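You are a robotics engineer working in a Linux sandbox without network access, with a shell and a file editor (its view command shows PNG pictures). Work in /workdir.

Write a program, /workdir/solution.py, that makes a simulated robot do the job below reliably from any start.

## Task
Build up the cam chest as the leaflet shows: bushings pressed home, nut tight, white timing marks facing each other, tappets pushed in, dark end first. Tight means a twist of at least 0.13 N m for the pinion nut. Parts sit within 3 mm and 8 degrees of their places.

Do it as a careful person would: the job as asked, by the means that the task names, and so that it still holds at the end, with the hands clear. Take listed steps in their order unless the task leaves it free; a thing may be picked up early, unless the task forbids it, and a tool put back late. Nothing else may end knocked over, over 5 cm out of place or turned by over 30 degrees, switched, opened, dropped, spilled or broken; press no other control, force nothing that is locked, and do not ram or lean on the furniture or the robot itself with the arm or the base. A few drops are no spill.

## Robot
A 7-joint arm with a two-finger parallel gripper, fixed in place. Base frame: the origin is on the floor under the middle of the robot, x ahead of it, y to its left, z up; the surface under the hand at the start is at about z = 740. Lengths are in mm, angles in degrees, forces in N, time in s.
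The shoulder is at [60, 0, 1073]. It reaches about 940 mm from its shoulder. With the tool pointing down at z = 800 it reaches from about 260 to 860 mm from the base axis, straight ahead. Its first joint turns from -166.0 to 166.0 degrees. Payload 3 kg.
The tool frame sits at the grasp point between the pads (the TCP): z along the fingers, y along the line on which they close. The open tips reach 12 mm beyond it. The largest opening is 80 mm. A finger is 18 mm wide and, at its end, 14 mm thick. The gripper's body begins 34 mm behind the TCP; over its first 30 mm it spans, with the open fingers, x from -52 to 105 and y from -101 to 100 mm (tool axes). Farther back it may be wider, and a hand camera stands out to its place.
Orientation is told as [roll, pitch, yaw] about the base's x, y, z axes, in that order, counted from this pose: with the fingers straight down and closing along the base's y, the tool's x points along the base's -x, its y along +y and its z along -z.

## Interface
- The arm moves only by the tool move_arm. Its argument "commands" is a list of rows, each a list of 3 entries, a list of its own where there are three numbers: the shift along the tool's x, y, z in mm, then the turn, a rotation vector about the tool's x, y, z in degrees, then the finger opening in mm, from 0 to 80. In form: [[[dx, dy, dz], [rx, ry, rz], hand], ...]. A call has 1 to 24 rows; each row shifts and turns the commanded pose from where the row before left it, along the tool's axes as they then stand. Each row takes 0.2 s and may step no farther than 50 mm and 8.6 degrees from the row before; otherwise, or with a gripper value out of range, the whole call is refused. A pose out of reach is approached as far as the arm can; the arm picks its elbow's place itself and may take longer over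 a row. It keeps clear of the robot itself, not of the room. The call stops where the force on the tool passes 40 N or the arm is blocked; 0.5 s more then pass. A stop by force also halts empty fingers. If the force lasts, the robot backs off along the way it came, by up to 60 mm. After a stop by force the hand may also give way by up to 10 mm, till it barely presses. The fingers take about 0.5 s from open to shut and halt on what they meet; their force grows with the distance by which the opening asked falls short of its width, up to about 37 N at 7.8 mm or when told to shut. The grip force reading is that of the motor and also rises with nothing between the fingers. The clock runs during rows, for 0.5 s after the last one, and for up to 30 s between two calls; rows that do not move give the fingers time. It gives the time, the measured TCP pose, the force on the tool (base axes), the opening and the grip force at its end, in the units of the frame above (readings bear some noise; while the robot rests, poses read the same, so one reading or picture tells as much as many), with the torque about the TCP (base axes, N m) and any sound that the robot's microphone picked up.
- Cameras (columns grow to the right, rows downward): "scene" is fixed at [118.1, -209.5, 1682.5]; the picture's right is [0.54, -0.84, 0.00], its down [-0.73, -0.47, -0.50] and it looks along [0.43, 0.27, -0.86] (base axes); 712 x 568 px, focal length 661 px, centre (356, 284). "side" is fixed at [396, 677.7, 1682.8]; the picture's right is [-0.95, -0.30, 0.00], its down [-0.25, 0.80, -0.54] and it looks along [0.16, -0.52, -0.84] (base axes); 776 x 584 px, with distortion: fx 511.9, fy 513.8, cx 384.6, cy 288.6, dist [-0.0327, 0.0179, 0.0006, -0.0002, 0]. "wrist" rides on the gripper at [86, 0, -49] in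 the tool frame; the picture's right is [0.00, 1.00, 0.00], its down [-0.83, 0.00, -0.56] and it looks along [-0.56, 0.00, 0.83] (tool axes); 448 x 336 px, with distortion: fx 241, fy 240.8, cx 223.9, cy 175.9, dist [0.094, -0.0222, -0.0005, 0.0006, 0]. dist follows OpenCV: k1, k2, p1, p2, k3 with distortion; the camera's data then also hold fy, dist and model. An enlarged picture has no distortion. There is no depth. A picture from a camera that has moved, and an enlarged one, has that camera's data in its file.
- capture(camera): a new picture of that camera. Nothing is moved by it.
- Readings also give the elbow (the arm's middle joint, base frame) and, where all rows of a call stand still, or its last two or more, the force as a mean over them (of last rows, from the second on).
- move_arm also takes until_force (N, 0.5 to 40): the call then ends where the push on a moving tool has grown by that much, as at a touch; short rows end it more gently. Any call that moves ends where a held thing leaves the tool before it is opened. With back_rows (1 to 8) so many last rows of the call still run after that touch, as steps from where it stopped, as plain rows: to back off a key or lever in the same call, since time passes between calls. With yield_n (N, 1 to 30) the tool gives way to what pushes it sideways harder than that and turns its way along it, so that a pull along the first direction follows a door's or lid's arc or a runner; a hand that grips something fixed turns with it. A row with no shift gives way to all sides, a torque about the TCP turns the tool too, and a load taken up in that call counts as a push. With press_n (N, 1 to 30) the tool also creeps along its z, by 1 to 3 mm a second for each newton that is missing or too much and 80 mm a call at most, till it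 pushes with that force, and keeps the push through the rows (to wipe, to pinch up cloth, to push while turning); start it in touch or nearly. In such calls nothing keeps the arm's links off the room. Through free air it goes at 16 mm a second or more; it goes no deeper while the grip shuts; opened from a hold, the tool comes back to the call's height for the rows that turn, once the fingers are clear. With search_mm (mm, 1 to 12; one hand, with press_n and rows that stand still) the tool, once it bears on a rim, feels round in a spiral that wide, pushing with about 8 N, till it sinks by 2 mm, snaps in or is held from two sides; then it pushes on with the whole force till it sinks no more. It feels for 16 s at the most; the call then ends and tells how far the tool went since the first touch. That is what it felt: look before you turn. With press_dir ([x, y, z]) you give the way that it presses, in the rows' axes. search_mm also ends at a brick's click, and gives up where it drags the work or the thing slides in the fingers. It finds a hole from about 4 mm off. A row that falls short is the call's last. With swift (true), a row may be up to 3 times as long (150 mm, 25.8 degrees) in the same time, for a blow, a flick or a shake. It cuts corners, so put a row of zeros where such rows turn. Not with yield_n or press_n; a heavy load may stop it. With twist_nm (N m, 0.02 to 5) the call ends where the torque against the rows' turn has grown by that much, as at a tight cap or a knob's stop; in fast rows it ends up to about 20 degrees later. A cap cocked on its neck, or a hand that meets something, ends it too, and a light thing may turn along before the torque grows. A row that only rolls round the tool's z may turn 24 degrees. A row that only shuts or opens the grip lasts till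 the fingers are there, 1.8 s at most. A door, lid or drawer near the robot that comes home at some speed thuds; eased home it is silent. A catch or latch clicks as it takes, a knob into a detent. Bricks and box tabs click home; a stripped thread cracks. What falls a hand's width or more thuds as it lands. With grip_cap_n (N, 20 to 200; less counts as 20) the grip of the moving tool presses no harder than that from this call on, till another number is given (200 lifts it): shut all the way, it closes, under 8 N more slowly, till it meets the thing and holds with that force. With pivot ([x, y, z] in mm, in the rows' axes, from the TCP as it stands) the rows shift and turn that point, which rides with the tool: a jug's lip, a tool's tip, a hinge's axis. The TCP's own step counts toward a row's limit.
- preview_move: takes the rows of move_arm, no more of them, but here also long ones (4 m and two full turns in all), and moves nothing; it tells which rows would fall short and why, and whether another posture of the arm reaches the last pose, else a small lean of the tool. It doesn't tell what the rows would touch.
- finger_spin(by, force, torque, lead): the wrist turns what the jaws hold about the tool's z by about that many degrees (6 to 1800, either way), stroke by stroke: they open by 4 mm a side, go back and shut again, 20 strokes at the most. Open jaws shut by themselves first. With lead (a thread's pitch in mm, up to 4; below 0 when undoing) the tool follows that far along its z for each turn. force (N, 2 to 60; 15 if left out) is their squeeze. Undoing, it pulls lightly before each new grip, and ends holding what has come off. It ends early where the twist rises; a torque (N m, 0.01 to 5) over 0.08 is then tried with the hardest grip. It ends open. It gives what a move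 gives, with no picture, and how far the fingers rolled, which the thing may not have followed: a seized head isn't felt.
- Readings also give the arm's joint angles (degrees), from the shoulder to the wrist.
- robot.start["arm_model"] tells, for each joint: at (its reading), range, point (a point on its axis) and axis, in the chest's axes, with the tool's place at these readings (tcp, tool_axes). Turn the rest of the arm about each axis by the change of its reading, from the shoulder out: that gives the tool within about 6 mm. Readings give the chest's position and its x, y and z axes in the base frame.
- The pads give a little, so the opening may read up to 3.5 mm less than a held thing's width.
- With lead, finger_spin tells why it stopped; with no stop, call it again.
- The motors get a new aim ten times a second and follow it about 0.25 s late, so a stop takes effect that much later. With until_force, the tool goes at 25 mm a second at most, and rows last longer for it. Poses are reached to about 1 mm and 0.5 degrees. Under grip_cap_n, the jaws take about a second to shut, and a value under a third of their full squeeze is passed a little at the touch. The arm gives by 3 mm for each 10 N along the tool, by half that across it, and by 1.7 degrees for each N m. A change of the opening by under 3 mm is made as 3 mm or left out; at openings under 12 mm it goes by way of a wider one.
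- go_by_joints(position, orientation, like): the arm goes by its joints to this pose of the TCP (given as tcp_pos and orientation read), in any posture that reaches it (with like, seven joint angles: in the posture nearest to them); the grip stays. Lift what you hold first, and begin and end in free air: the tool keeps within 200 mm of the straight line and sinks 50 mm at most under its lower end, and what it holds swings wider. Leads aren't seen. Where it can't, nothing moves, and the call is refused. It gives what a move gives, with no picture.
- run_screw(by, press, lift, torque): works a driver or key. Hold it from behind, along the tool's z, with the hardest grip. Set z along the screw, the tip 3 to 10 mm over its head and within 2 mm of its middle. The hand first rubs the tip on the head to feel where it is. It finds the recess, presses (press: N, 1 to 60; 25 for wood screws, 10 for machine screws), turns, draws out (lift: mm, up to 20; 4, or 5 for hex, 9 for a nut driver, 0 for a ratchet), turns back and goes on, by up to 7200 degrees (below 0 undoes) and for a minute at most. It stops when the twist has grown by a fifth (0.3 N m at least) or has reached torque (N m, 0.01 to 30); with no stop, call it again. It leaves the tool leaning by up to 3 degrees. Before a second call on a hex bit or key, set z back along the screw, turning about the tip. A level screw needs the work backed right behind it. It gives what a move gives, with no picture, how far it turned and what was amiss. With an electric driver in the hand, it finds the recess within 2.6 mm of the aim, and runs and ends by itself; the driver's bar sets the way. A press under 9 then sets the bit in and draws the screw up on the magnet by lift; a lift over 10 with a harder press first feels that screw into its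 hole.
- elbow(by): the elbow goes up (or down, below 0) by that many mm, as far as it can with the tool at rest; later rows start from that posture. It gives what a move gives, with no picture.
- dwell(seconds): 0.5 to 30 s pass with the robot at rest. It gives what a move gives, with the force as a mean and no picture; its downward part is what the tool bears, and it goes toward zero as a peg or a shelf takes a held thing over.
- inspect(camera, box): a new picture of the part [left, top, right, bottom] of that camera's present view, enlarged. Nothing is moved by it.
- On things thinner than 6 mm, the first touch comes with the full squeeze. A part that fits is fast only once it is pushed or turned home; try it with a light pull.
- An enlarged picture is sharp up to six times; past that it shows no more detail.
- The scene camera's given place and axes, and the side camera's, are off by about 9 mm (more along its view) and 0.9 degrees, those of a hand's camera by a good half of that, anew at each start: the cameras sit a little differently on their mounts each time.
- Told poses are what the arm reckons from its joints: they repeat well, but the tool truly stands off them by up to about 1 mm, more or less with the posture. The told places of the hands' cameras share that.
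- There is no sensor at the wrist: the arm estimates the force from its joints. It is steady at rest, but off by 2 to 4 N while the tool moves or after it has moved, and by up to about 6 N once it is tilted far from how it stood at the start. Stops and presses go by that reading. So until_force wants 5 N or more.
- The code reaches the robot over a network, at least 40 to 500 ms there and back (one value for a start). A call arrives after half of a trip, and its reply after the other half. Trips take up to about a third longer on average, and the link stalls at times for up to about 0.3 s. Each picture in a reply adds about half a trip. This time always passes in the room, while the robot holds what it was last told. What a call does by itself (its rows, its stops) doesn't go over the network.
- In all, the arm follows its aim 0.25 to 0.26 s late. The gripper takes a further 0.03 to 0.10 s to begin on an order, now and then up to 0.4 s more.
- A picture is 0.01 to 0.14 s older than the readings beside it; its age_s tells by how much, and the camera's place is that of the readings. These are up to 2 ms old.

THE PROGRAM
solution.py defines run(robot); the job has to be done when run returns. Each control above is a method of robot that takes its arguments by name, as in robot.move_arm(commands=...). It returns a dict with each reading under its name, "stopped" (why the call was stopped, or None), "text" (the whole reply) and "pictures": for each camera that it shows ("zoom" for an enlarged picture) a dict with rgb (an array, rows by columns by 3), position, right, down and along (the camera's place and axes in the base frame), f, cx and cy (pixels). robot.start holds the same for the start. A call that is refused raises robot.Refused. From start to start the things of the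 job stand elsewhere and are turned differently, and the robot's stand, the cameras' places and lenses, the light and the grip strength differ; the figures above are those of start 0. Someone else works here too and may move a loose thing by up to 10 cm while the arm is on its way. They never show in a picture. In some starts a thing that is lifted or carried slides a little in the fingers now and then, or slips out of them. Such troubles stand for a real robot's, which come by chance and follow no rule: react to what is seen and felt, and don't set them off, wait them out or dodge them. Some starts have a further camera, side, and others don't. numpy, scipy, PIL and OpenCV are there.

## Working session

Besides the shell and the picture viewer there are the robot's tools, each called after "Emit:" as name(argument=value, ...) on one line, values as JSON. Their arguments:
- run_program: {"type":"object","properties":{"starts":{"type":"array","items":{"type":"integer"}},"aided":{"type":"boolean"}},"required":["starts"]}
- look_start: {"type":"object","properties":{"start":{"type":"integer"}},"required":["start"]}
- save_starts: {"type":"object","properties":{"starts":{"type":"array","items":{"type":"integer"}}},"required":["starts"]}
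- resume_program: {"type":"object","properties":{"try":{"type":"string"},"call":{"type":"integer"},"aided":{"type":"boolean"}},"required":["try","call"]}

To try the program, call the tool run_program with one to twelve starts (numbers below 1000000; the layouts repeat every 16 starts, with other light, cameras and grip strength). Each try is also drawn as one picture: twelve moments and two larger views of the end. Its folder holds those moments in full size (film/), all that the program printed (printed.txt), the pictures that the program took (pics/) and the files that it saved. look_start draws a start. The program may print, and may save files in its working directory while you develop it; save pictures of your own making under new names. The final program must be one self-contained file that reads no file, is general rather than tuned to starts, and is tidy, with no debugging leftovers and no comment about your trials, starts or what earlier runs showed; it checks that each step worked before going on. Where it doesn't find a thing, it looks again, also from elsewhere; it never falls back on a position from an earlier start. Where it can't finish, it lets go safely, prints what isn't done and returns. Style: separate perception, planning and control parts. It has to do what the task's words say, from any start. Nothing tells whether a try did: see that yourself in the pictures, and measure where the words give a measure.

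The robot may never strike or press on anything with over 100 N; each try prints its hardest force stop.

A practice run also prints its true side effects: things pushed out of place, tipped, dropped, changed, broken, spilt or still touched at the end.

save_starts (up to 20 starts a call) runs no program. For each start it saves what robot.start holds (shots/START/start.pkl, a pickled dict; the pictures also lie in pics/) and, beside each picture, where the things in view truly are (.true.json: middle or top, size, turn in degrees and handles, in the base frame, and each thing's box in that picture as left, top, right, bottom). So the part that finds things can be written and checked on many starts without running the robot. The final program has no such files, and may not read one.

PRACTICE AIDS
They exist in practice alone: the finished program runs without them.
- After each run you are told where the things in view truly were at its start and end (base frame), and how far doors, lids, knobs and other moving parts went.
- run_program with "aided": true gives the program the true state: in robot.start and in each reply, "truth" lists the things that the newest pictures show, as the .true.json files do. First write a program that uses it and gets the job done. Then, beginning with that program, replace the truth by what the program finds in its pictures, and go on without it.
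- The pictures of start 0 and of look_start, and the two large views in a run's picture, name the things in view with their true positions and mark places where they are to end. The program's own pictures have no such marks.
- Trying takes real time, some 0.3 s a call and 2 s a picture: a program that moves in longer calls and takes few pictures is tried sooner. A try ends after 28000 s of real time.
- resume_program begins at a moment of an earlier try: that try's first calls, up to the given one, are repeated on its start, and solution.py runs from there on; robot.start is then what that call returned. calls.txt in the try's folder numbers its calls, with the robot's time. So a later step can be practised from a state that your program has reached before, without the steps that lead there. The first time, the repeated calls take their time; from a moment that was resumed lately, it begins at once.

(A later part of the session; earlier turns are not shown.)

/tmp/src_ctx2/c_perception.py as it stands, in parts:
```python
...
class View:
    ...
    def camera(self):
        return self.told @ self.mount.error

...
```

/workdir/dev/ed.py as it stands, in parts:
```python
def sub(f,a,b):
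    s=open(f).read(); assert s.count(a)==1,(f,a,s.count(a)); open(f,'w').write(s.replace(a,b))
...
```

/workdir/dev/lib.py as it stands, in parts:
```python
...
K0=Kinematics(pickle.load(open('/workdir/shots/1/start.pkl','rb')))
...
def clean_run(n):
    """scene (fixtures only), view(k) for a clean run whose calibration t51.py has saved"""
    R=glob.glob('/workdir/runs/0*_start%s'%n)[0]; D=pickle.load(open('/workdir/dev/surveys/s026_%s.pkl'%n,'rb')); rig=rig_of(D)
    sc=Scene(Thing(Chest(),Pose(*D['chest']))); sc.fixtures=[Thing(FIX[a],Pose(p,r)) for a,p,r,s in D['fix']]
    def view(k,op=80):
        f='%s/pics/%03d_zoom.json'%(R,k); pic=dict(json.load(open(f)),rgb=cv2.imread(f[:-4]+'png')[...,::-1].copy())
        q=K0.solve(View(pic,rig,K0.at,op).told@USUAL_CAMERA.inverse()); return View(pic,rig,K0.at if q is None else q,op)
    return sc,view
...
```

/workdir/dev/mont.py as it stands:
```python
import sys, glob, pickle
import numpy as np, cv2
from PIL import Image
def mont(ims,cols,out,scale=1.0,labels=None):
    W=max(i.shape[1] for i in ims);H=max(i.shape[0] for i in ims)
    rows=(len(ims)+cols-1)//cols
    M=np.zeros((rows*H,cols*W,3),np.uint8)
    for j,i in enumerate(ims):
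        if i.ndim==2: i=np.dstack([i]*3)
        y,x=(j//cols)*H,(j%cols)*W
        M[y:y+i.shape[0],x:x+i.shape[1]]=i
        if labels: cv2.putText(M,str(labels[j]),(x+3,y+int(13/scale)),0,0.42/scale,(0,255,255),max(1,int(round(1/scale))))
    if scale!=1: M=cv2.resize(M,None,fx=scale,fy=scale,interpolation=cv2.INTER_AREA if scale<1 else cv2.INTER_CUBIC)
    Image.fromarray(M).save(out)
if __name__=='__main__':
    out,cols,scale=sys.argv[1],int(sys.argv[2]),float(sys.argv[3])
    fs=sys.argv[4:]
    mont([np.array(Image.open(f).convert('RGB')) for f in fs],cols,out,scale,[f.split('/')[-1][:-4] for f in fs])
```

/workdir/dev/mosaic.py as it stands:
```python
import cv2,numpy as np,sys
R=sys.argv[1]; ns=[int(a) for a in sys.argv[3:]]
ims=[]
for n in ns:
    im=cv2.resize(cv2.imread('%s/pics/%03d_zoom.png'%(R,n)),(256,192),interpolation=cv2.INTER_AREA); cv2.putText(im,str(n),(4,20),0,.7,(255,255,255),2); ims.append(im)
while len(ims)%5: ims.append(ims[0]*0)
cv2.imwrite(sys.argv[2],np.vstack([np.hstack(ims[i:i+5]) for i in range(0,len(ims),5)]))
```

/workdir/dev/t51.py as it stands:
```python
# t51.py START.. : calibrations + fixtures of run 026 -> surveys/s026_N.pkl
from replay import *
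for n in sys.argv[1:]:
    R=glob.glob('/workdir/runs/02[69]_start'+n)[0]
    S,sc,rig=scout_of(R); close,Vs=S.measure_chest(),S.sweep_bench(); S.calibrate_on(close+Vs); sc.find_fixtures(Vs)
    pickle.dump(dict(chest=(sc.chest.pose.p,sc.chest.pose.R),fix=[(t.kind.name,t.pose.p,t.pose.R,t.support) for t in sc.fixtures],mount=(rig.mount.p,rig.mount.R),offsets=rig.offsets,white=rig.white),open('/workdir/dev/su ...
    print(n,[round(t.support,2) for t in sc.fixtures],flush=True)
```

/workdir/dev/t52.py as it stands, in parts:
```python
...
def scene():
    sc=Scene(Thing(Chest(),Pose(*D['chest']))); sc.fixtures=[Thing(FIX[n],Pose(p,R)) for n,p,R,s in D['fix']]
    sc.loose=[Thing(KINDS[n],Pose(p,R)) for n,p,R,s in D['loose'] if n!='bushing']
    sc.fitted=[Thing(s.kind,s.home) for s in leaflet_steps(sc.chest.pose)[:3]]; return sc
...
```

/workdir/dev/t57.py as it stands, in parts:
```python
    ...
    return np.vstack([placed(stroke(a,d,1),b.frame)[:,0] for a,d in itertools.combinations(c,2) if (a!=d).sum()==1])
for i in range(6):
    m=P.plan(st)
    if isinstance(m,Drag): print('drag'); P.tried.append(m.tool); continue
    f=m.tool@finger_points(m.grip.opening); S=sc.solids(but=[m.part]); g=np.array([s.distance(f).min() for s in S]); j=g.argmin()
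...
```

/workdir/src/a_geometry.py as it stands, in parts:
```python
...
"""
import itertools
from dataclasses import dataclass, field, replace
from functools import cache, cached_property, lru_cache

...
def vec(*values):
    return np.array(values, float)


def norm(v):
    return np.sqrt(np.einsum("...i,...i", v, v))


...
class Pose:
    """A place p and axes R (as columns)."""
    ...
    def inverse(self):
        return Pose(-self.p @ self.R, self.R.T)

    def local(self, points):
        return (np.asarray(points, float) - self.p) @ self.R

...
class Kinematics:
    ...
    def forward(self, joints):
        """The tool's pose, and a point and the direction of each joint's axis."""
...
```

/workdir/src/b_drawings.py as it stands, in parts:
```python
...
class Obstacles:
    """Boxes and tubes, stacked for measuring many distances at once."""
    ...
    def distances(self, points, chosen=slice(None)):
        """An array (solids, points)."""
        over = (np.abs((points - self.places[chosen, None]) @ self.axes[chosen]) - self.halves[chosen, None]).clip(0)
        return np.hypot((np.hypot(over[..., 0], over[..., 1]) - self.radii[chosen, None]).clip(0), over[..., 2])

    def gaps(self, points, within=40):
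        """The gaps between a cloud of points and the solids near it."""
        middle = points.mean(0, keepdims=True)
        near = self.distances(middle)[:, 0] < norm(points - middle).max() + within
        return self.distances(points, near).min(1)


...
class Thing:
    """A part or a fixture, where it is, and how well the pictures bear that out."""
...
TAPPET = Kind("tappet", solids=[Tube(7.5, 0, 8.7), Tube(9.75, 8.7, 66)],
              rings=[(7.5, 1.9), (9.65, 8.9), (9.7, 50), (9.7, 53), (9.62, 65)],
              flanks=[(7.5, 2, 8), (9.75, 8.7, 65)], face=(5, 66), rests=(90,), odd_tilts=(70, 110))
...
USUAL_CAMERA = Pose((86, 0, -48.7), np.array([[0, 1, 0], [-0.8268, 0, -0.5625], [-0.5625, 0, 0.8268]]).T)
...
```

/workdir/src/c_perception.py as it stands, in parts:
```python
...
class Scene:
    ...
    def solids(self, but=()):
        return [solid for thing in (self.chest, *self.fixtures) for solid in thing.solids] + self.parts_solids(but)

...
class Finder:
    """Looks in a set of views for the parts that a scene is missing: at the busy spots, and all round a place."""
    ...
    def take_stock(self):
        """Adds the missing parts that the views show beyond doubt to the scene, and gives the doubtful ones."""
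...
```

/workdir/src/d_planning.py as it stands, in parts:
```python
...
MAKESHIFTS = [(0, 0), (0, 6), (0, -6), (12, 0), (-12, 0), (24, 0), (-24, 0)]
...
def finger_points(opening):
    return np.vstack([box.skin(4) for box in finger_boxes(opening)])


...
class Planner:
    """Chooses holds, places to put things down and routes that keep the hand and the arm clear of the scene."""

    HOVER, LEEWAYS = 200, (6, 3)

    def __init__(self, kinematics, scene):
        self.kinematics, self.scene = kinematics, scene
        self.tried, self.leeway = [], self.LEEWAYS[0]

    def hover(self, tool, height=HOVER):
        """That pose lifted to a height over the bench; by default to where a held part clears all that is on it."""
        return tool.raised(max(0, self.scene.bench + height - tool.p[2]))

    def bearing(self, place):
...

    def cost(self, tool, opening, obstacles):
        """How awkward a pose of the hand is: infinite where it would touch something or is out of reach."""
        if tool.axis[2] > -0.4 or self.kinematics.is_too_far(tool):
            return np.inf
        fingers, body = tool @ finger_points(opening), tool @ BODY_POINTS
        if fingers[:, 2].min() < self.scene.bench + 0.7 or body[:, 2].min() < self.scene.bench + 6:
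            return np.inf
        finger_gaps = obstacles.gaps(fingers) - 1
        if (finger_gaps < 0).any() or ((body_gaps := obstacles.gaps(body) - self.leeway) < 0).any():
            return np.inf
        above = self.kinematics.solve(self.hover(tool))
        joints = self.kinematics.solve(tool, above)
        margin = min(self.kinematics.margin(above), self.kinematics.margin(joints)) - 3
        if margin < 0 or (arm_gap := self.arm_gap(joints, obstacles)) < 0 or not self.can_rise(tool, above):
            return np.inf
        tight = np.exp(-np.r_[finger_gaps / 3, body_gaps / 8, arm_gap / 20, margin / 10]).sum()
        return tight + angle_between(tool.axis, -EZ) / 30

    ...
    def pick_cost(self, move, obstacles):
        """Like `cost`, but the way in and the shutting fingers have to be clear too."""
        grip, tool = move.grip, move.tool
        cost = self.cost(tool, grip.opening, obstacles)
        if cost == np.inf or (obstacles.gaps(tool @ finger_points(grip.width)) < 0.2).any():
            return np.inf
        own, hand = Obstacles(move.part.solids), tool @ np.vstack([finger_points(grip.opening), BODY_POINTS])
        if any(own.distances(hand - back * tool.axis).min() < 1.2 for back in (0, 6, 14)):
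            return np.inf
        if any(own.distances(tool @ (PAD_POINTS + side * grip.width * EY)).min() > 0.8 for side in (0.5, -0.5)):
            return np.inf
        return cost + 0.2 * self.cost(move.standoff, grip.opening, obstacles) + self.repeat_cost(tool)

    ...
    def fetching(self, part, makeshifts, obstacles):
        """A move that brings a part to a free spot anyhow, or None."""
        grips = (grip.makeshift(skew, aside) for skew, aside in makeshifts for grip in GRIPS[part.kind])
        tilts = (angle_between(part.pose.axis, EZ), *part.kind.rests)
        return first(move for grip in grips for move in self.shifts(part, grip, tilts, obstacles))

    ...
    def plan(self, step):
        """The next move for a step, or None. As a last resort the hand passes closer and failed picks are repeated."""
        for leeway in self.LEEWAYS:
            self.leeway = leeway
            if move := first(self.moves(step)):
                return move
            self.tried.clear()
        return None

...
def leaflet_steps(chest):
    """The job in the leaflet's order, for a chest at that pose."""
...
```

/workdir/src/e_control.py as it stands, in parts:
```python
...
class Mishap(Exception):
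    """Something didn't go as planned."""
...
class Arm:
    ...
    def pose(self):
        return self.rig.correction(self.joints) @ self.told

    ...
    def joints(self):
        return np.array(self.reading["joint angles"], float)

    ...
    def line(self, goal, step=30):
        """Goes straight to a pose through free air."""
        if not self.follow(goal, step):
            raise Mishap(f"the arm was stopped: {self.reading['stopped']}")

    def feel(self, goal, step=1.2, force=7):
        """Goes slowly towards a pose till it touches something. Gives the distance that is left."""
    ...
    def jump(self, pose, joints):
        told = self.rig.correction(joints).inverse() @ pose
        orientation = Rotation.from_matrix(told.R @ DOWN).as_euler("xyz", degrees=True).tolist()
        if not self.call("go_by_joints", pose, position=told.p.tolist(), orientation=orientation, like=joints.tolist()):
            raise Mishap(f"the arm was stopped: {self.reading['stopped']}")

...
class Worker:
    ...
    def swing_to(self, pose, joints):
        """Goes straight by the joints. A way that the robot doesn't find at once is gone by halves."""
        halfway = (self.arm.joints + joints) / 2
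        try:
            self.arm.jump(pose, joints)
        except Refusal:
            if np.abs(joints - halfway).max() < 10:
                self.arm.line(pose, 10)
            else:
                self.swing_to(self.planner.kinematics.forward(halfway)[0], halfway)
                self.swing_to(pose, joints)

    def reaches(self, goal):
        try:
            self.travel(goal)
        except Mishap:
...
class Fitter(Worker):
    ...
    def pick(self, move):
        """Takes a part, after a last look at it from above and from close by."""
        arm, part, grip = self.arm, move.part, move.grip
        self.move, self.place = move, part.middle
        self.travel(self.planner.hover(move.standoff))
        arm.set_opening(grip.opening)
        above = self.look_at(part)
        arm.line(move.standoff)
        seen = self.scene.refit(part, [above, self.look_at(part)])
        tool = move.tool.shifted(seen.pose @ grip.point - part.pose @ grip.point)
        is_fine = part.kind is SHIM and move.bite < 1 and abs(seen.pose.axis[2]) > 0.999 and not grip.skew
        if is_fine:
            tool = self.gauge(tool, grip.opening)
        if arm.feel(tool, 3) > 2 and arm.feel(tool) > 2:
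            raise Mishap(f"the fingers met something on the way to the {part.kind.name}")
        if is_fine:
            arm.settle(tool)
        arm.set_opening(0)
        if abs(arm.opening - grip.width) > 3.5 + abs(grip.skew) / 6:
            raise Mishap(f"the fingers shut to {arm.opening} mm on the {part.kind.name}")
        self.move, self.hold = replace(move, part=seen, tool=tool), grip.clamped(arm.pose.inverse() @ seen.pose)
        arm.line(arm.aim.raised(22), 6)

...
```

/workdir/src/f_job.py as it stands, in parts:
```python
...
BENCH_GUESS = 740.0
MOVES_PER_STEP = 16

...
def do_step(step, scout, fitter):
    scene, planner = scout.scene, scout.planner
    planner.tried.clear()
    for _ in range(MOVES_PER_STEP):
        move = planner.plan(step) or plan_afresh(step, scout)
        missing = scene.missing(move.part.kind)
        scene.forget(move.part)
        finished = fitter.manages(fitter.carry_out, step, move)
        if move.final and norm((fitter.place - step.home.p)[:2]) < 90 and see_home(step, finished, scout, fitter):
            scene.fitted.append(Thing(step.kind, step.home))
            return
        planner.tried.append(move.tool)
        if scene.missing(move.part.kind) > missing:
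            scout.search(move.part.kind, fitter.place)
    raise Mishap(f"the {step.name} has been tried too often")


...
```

```bash
cd /workdir && cp -r src dev/bak/src_ctx12a && cat dev/ed.py && cat > dev/e.py <<'E'
from ed import *
sub(D,"""        self.tried, self.leeway = [], self.LEEWAYS[0]
""","""        self.tried, self.blocked, self.leeway = [], [], self.LEEWAYS[0]

    def forget_failures(self):
        self.tried, self.blocked = [], []
""")
sub(D,'''    """Chooses holds, places to put things down and routes that keep the hand and the arm clear of the scene."""
''','''    """Chooses holds, places to put things down and routes that keep the hand and the arm clear of the scene.

    `tried` holds the tool's poses in a step's earlier moves, `blocked` those that the fingers couldn't get to.
    """
''')
sub(D,'''    def cost(self, tool, opening, obstacles):
        """How awkward a pose of the hand is: infinite where it would touch something or is out of reach."""
''','''    def cost(self, tool, opening, obstacles, spare=0.0):
        """How awkward a pose of the hand is: infinite where it is out of reach, or hasn't that much room to spare."""
''')
sub(D,"""        finger_gaps = obstacles.gaps(fingers) - 1
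        if (finger_gaps < 0).any() or ((body_gaps := obstacles.gaps(body) - self.leeway) < 0).any():
""","""        finger_gaps = obstacles.gaps(fingers) - 1 - spare
        if (finger_gaps < 0).any() or ((body_gaps := obstacles.gaps(body) - self.leeway - spare) < 0).any():
""")
sub(D,'''        """Like `cost`, but the way in and the shutting fingers have to be clear too."""
        grip, tool = move.grip, move.tool
        cost = self.cost(tool, grip.opening, obstacles)
''','''        """Like `cost`, but the way in and the shutting fingers have to be clear too.

        Each time that the fingers are blocked at a place, they are given more room there.
        """
        grip, tool = move.grip, move.tool
        cost = self.cost(tool, grip.opening, obstacles, 1.5 * sum(norm(tool.p - pose.p) < 30 for pose in self.blocked))
''')
sub(D,"""            self.tried.clear()
""","""            self.forget_failures()
""")
sub(F,"planner.tried.clear()","planner.forget_failures()")
sub(F,"MOVES_PER_STEP = 16","MOVES_PER_STEP = 24")
sub(E,"""        if arm.feel(tool, 3) > 2 and arm.feel(tool) > 2:
            raise Mishap(f"the fingers met""","""        if arm.feel(tool, 3) > 2 and arm.feel(tool) > 2:
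            self.planner.blocked.append(tool)
            raise Mishap(f"the fingers met""")
sub(E,'''        """Goes straight by the joints. A way that the robot doesn't find at once is gone by halves."""
        halfway = (self.arm.joints + joints) / 2
        try:
            self.arm.jump(pose, joints)
        except Refusal:
            if np.abs(joints - halfway).max() < 10:
                self.arm.line(pose, 10)
            else:
                self.swing_to(self.planner.kinematics.forward(halfway)[0], halfway)
                self.swing_to(pose, joints)
''','''        """Goes straight by the joints.

        The robot would leave or refuse a way that bulges or sags much, so such a one is gone by halves.
        """
        start, halfway = self.arm.pose, (self.arm.joints + joints) / 2
        between = self.planner.kinematics.forward(halfway)[0]
        if norm(between.p - (start.p + pose.p) / 2) < 110 and between.p[2] > min(start.p[2], pose.p[2]) - 25:
            with suppress(Refusal):
                return self.arm.jump(pose, joints)
        if np.abs(joints - halfway).max() < 10:
            return self.arm.line(pose, 10)
        self.swing_to(between, halfway)
        return self.swing_to(pose, joints)
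''')
sub(A,"import itertools\n","import itertools\nfrom contextlib import suppress\n")
E
cd dev && python3 e.py && cd .. && awk 'length>120' src/*.py; grep -n "tried" dev/dbg.py dev/x_2004.py; cat dev/x_2004.py; cat dev/dbg.py
```

```text
def sub(f,a,b):
    s=open(f).read(); assert s.count(a)==1,(f,a,s.count(a)); open(f,'w').write(s.replace(a,b))
A,B,C,D,E,F=('/workdir/src/'+n for n in('a_geometry.py','b_drawings.py','c_perception.py','d_planning.py','e_control.py','f_job.py'))

def run(robot):
    import pickle
    D=pickle.load(open('/workdir/dev/surveys/s2004.pkl','rb')); K={k.name:k for k in [*NEEDED,LEAFLET,*TRAYS]}
    sc=Scene(Thing(Chest(),Pose(*D['chest']))); sc.fixtures,sc.loose=([Thing(K[t[0]],Pose(t[1],t[2]),t[3]) for t in D[k] if t[0]!='bushing'] for k in('fix','loose'))
    steps=leaflet_steps(sc.chest.pose); sc.fitted=[Thing(s.kind,s.home) for s in steps[:3]]
    if 'wrist' not in robot.start['pictures']: robot.start['pictures']=robot.capture(camera='wrist')['pictures']
    if 'arm_model' not in robot.start: robot.start['arm_model']=pickle.load(open('/workdir/shots/4/start.pkl','rb'))['arm_model']
    m=Rig(Kinematics(robot.start)); m.mount=Pose(*D['mount']); m.white=D['white']; m.offsets=D['offsets']; arm=Arm(robot,m); arm.asked_opening=0.; _S['scene']=sc
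    P=Planner(Kinematics(robot.start),sc); scout,fitter=Scout(arm,P),Fitter(arm,P)
    scout.search(BUSHING,sc.chest.pose@vec(100,170,12)); print('TRAY',sc.chest.pose.local(sc.fixtures[3].pose.p))
    for s in steps[3:]: do_step(s,scout,fitter)
    print('built up')


# ---- dev wrapper ----
import sys, pickle, time, traceback, os
np.set_printoptions(suppress=True, precision=2, linewidth=170)
_LOG=[]; _N=[0,0]; _S={}
def _wrap(cls,name,fn):
    old=getattr(cls,name); setattr(cls,name,lambda *a,**k: fn(old,*a,**k))
def _call(old,s,control,aim=None,**k):
    if time.time()-_S.setdefault('t0',time.time())>_S.get('cap',5400): raise RuntimeError('dev time cap')
    try: ok=old(s,control,aim,**k)
    except Refusal as e: print('REFUSED',e,s.joints.round(),np.round(k.get('like',0))); raise
    r=s.reading; _N[0]+=1
    extra={a:b for a,b in k.items() if a not in('commands','position','orientation','like')}
    who='/'.join(f.name for f in traceback.extract_stack()[-9:-2] if f.name not in('<lambda>','<genexpr>','follow','line','run','do_step','carry_out','manages','finish','see_home','<listcomp>','jump','swing_to','ever_wider','reaches') and not f.name.startswith('_'))
    more=[f'{a}={b}'[:(45 if 'as much as was' in str(b) else 400)] for a,b in r.items() if a not in _S['keys'] and not a.startswith(('joints allow','mean force'))]
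    print('    #%d %.0fs'%(_N[0],r['clock']),who,list(extra.values()) or '',s.pose.p,'e',aim and (s.pose.p-aim.p).round(1),'F',r['contact_force'],'op',r['opening'],r['finger_force'],*more,r['text'].replace('\n','; ') if control=='finger_spin' else '', r['stopped'] if r['stopped'] and not more else '')
    return ok
_wrap(Arm,'call',_call)
def _zoom(old,s,*a):
    v=old(s,*a); _N[0]+=1; v.n=len(_LOG)
    _LOG.append(dict(jpg=cv2.imencode('.png',v.rgb)[1],told=(v.told.p,v.told.R),f=v.f,centre=v.centre,p=s.pose.p,R=s.pose.R,opening=s.opening,q=s.joints,call=_N[0])); return v
_wrap(Arm,'zoom',_zoom)
def _ov(tag,v,things):
    im=cv2.resize(v.rgb,None,fx=1.5,fy=1.5,interpolation=cv2.INTER_CUBIC)
    for t,col in zip(things,((0,255,255),(255,0,255))):
        for u,w in ((v.trace(t.kind,t.pose)[1]+.5)*1.5-.5).round().astype(int): im[w:w+2,u:u+2]=col
    cv2.putText(im,'%d %s %.2f'%(v.n,tag,things[0].support),(5,22),0,.7,(255,255,255),2); os.makedirs('ov',exist_ok=True); cv2.imwrite('ov/%03d_%s.jpg'%(v.n,tag),im[...,::-1])
_EV=[]
def _th(t): return (t.kind.name,t.pose.p,t.pose.R,t.support)
def _sc(s): return dict(chest=(s.chest.pose.p,s.chest.pose.R),fix=[_th(t) for t in s.fixtures],loose=[_th(t) for t in s.loose],fitted=[_th(t) for t in s.fitted])
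def _refit(old,s,part,views):
    r=old(s,part,views); print('  refit',part.kind.name,[v.n for v in views],'d',r.middle-part.middle,turn_of(r.pose.R@part.pose.R.T).round(1),'sup %.2f'%r.support); _ov('refit',views[-1],[r])
    _EV.append(dict(ev='refit',views=[v.n for v in views],part=_th(part),scene=_sc(s))); return r
_wrap(Scene,'refit',_refit)
_FITS=[]
_fp=fit_pose
def fit_pose(*a,**k):
    r=_fp(*a,**k); _FITS.append(r); del _FITS[:-200]; return r
_PARTS=[]
_fpa=fit_part
def fit_part(*a,**k):
    r=_fpa(*a,**k); _PARTS.append(r); del _PARTS[:-200]; return r
_sih=sight_in_hand
def sight_in_hand(kind,hold,c,view,screens):
    _FITS.clear(); r=_sih(kind,hold,c,view,screens); T=view.tool.inverse(); _FITS.extend([(view.tool@hold,-1)]*6*(not _FITS)); b=max(_FITS[5:],key=lambda f:f[1])
    d=lambda h:'%s %s'%((h@c-hold@c).round(1),turn_of(h.R@hold.R.T).round(1))
    print('  inhand',kind.name,view.n,'at',(r@c).round(1),'d',d(r),'sup %.2f'%max(f[1] for f in _FITS[:5]),'| free',d(T@b[0]),'%.2f'%b[1],len(_FITS)); _ov('hand',view,[Thing(kind,view.tool@r,b[1])])
    _EV.append(dict(ev='hand',views=[view.n],part=_th(Thing(kind,hold)),contact=c,scene=_sc(_S['scene']))); return r
def _home(old,s,part,way,views):
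    _PARTS.clear(); r=old(s,part,way,views); b=max(_PARTS,key=lambda f:f.support); b=(b.pose,b.support)
    print('  HOME',bool(Step('',part.kind,part.pose,0).is_home(r)),part.kind.name,[v.n for v in views],part.pose.local(b[0].p),turn_of(part.pose.R.T@b[0].R).round(1),'%.2f'%b[1])
    if views: _ov('home',views[-1],[Thing(part.kind,*b)])
    _EV.append(dict(ev='home',views=[v.n for v in views],part=_th(part),scene=_sc(s))); return r
_wrap(Scene,'lined_up',_home)
def _finit(old,s,scene,views,place=None,radius=0): old(s,scene,views,place,radius); s.args=(place,radius)
_wrap(Finder,'__init__',_finit)
def _d(sc,p): return '%s(%d,%d,%d t%d %.2f)'%(p.kind.name[:4],*sc.chest.pose.local(p.middle),angle_between(p.pose.axis,EZ),p.support)
def _stock(old,s):
    _EV.append(dict(ev='stock',args=s.args,views=[v.n for v in s.views],scene=_sc(s.scene)))
    n=len(s.scene.loose); t=time.process_time(); r=old(s); print('  stock',[v.n for v in s.views][:1],len(s.views),'r%d'%s.args[1],'%.0fs'%(time.process_time()-t),*[_d(s.scene,p) for p in s.scene.loose[n:]],'| doubt',*[_d(s.scene,p) for p in r if s.scene.missing(p.kind)][:4]); return r
_wrap(Finder,'take_stock',_stock)
def _plan(old,s,step):
    _EV.append(dict(ev='plan',call=_N[0],scene=_sc(s.scene))); t=time.process_time(); m=old(s,step); _S['scene']=s.scene
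    print('  plan',m and _d(s.scene,m.part),'%.0fs'%(time.process_time()-t),'lee%d'%s.leeway,('DRAG',int(angle_between(m.tool.axis,-EZ)),(m.way[-1]@s.scene.chest.pose.R).round()) if isinstance(m,Drag) else m and (m.part.kind.name,'picktilt %d'%angle_between((m.part.pose@m.hold.inverse()).axis,-EZ),'lean %d'%round(heading(m.hold.axis[[2,0]]*(-1,1))),'bite %.1f'%(12-(m.hold@m.grip.point)[2])+' END'*m.grip.endwise+(' h%d skew%d as%d'%(m.grip.height,m.grip.skew,m.grip.aside))*(m.grip is not GRIPS[m.part.kind][0]),'final' if m.final else ('stage',s.scene.chest.pose.local(m.target.p).round(),m.tilt))); return m
_wrap(Planner,'plan',_plan)
_cal=calibrate
def calibrate(c,p,v,rig):
    p,s=_cal(c,p,v,rig); print('  cal',p.p,'yaw %.2f sup %.2f'%(p.yaw,s),rig.mount.p,turn_of(rig.mount.R),rig.offsets); return p,s
_do=do_step
def do_step(step,*a):
    print('STEP',step.name,'cpu %.0f'%time.process_time()); return _do(step,*a)
def _init(old,s,*a): old(s,*a); _S['arm']=s
_wrap(Arm,'__init__',_init)
_run=run
def run(robot):
    real=sys.stdout; sys.stdout=open('out.txt','w',buffering=1); _S['keys']=set(robot.start)|{'truth'}; t=time.time()
    try: _run(robot); print('FINISHED')
    except Exception: traceback.print_exc(file=sys.stdout)
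    a=_S['arm']; print('real %.0f cpu %.0f clock %.0f'%(time.time()-t,time.process_time(),a.reading['clock']))
    pickle.dump(dict(log=_LOG,ev=_EV,mount=(a.rig.mount.p,a.rig.mount.R),white=a.rig.white,offsets=a.rig.offsets,told=(a.rig.told_camera.p,a.rig.told_camera.R)),open('log.pkl','wb')); sys.stdout=real
```

```bash
cd /workdir/dev && sed -i 's/^    P.tried.append(m.tool)$/    P.tried.append(m.tool); P.blocked.append(m.tool) if m.part.kind is SHIM else (sc.forget(m.part), sc.loose.append(Thing(TAPPET,settled(TAPPET,m.target,m.tilt))))/; s/for i in range(6)/for i in range(7)/' t57.py && sed -i "s/if isinstance(m,Drag): print('drag');/if isinstance(m,Drag): print('drag',C.R.T@m.tool.axis,m.way[-1]@C.R);/" t57.py && time python3 t57.py; awk '{printf "%s:%s:%s  ", $1,$2,substr($4,1,2)} END{print ""}' <(sed -n 505,580p ../runs/029_start2018/calls.txt); ls ../runs/029_start2018/pics | grep png | tr '\n' ' ' | sed 's/_zoom.png//g' | cut -c700-1500
```

```text
[('leaflet', array([211.,  55.]), 4, 1.0), ('tappet tray', array([-155., -238.]), -10, 1.0), ('shim tray', array([ -28., -261.]), -9, 1.0), ('gear tray', array([-19., 242.]), 2, 1.0), ('bushing tray', array([ 15., 380.]), -90, 1.0), ('worm tray', array([ 106., -275.]), -3, 1.0)]
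shim(-51,-157,11 t51 0.54) [ 0.01 -0.78  0.63]
shim 0 tcp [ -51.5 -161.5   22.1] z [ 0.04  0.36 -0.93] y [0.99 0.07 0.07] bite 0.5 skew 0.0 0.0 lowest 5.4 gaps [ 1.   3.7  6.6 10.4 15.  16.7 21.5] [20.  0.  6.]
drag [ 0.23  0.35 -0.91] [-20. -12.   0.]
drag [ 0.19  0.34 -0.92] [-20. -12.   0.]
drag [ 0.21  0.02 -0.98] [-20. -12.   0.]
drag [ 0.38  0.13 -0.92] [-20. -12.   0.]
drag [ 0.15  0.43 -0.89] [-20. -12.   0.]
drag [-0.01  0.48 -0.87] [-20. -12.   0.]
505:1001.0:mo  506:1002.6:mo  507:1003.6:mo  508:1004.9:mo  509:1006.5:mo  510:1008.5:mo  511:1009.7:mo  512:1015.6:go  513:1016.0:in  514:1019.2:go  515:1019.5:in  516:1023.8:go  517:1024.2:in  518:1035.2:go  519:1036.7:mo  520:1037.0:in  521:1039.2:mo  522:1039.5:in  523:1042.7:mo  524:1044.5:mo  525:1045.5:mo  526:1046.7:mo  527:1048.3:mo  528:1050.4:mo  529:1051.6:mo  530:1053.5:go  531:1053.8:in  532:1057.0:go  533:1057.4:in  534:1061.7:go  535:1062.0:in  536:1069.4:go  537:1070.8:mo  538:1071.1:in  539:1073.3:mo  540:1073.7:in  541:1076.9:mo  542:1078.7:mo  543:1079.7:mo  544:1080.9:mo  545:1082.5:mo  546:1084.5:mo  547:1085.7:mo  548:1091.6:go  549:1091.9:in  550:1095.2:go  551:1095.5:in  552:1099.8:go  553:1100.1:in  554:1110.2:go  555:1111.4:mo  556:1111.7:in  557:1113.9:mo  558:1114.2:in  559:1117.5:mo  560:1119.0:mo  561:1120.0:mo  562:1121.6:mo  563:1123.3:mo  564:1125.3:mo  565:1126.5:mo  566:1128.4:go  567:1128.7:in  568:1131.9:go  569:1132.2:in  570:1136.5:go  571:1136.8:in  572:1157.7:go  573:1159.1:mo  574:1159.5:in  575:1161.5:mo  576:1161.8:in  577:1164.9:mo  578:1166.1:mo  579:1167.7:mo  580:1169.4:mo  
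0 473 476 480 482 484 497 505 507 509 512 514 519 522 526 530 532 534 539 542 545 549 551 553 563 565 567 570 572 581 583 586 589 591 600 602 604 607 609 619 621 623 626 628 633 636 644 646 648 651 653 662 664 666 670 672 677 680 687 689 691 694 696 706 708 710 713 715 724 726 728 731 733 743 745 747 750 752 761 763 765 768 770 780 782 784 786 799 801 803 806 819 821 823 825 838 841 843 846 848 858 861 868 870 872 
real	2m10.785s
user	2m10.394s
sys	0m0.107s
```

```bash
cd /workdir/dev && cat > t60.py <<'E'
from lib import *
sc,view=clean_run(2018); steps=leaflet_steps(sc.chest.pose); sc.fitted=[Thing(s.kind,s.home) for s in steps[:14]]; st=steps[14]; C=sc.chest.pose
tt=sc.fixtures[1]; sc.loose=[Thing(TAPPET,tt.pose@s) for s in tt.kind.slots]
Vs=[view(n) for n in (563,565,567)]; Finder(sc,Vs).take_stock(); p=sc.loose[-1]
P=Planner(K0,sc); O=Obstacles(sc.solids(but=[p]))
for nb in (0,1,2):
  P.blocked=[Pose(C@vec(-51.5,-161.5,22))]*nb
  for mk in MAKESHIFTS:
    t=time.time(); m=P.fetching(p,[mk],O)
    if not m: print(nb,mk,None,'%.0fs'%(time.time()-t)); continue
    f=m.tool@finger_points(m.grip.opening)
    print(nb,mk,'tcp',C.local(m.tool.p).round(1),'z',(C.R.T@m.tool.axis).round(2),'y',(C.R.T@m.tool.R[:,1]).round(2),'bite %.1f'%m.bite,'lowest %.1f'%(f[:,2].min()-sc.bench),'gap %.1f'%O.distances(f).min(),'%.0fs'%(time.time()-t))
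for n in (570,572,589,591,607,609,626,628,651,653,670,672,694,696,713,715,731,733,750,752,768,770,786,806,823,825,846,848):
    v=view(n); T=v.camera@USUAL_CAMERA.inverse(); print(n,C.local(T.p+28*T.axis).round(),(C.R.T@T.axis).round(2),(C.R.T@T.R[:,1]).round(2))
E
python3 t60.py; cd ..; python3 dev/mosaic.py runs/029_start2018 /tmp/a.png 572 591 609 715 752 786 825 846 848 858
```

```text
0 (0, 0) tcp [ -51.5 -161.5   22.1] z [ 0.04  0.36 -0.93] y [0.99 0.07 0.07] bite 0.5 lowest 5.5 gap 1.0 4s
0 (0, 6) tcp [ -50.1 -157.4   25.1] z [-0.04  0.44 -0.9 ] y [-1.    0.04  0.06] bite -0.4 lowest 8.6 gap 1.8 2s
0 (0, -6) tcp [ -50.3 -158.4   23. ] z [-0.03  0.59 -0.81] y [ 1.   -0.04 -0.06] bite 2.0 lowest 6.2 gap 1.6 4s
0 (12, 0) None 0s
0 (-12, 0) None 0s
0 (24, 0) None 0s
0 (-24, 0) None 0s
1 (0, 0) None 2s
1 (0, 6) None 2s
1 (0, -6) tcp [ -50.3 -159.3   24.2] z [-0.03  0.59 -0.81] y [ 1.   -0.04 -0.06] bite 0.5 lowest 7.4 gap 3.0 4s
1 (12, 0) None 0s
1 (-12, 0) None 0s
1 (24, 0) None 0s
1 (-24, 0) None 0s
2 (0, 0) None 1s
2 (0, 6) None 1s
2 (0, -6) None 2s
2 (12, 0) None 0s
2 (-12, 0) None 0s
2 (24, 0) None 0s
2 (-24, 0) None 0s
570 [ -51. -158.  173.] [ 0.05  0.37 -0.93] [-0.99 -0.07 -0.08]
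572 [ -52. -158.   21.] [ 0.05  0.37 -0.93] [-0.99 -0.07 -0.08]
589 [ -51. -163.  171.] [ 0.05  0.37 -0.93] [0.99 0.08 0.08]
591 [ -52. -163.   19.] [ 0.04  0.36 -0.93] [0.99 0.08 0.07]
607 [ -51. -159.  173.] [ 0.04  0.37 -0.93] [-1.   -0.04 -0.06]
609 [ -51. -159.   21.] [ 0.04  0.37 -0.93] [-1.   -0.04 -0.06]
626 [-153. -215.  169.] [ 0.01 -0.   -1.  ] [0.17 0.99 0.  ]
628 [-153. -215.   30.] [ 0.01 -0.   -1.  ] [0.17 0.99 0.  ]
651 [ -51. -164.  174.] [ 0.03  0.59 -0.81] [0.99 0.07 0.08]
653 [ -50. -164.   16.] [ 0.03  0.59 -0.81] [0.99 0.07 0.08]
670 [-150. -169.  170.] [-0.  0. -1.] [-0.17 -0.99 -0.  ]
672 [-151. -168.   28.] [-0.  0. -1.] [-0.17 -0.99 -0.  ]
694 [ -52. -162.  170.] [ 0.18  0.21 -0.96] [0.96 0.18 0.21]
696 [ -52. -162.   19.] [ 0.17  0.21 -0.96] [0.96 0.18 0.21]
713 [ -52. -157.  171.] [ 0.18  0.22 -0.96] [-0.96 -0.17 -0.22]
715 [ -53. -157.   21.] [ 0.17  0.22 -0.96] [-0.96 -0.17 -0.21]
731 [ -52. -162.  170.] [ 0.16  0.21 -0.96] [0.96 0.18 0.2 ]
733 [ -51. -162.   19.] [ 0.16  0.21 -0.96] [0.96 0.18 0.2 ]
750 [ -53. -157.  171.] [ 0.17  0.22 -0.96] [-0.96 -0.18 -0.21]
752 [ -53. -156.   20.] [ 0.17  0.22 -0.96] [-0.96 -0.18 -0.21]
768 [ -51. -165.  174.] [ 0.03  0.59 -0.81] [0.99 0.06 0.08]
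770 [ -51. -164.   15.] [ 0.03  0.59 -0.81] [0.99 0.06 0.09]
786 [ -57. -138.  172.] [ 0.2   0.43 -0.88] [ 0.87 -0.5  -0.05]
806 [ -30. -152.  172.] [ 0.29  0.33 -0.9 ] [ 0.9  -0.41  0.14]
823 [ -83. -117.  139.] [ 0.   -0.01 -1.  ] [0.95 0.31 0.  ]
825 [ -34. -174.  172.] [ 0.5   0.01 -0.87] [ 0.25 -0.96  0.13]
846 [ -65. -161.  170.] [-0.  0. -1.] [-0.99  0.17  0.  ]
848 [ -65. -161.   11.] [-0.  0. -1.] [-0.98  0.17  0.  ]
```

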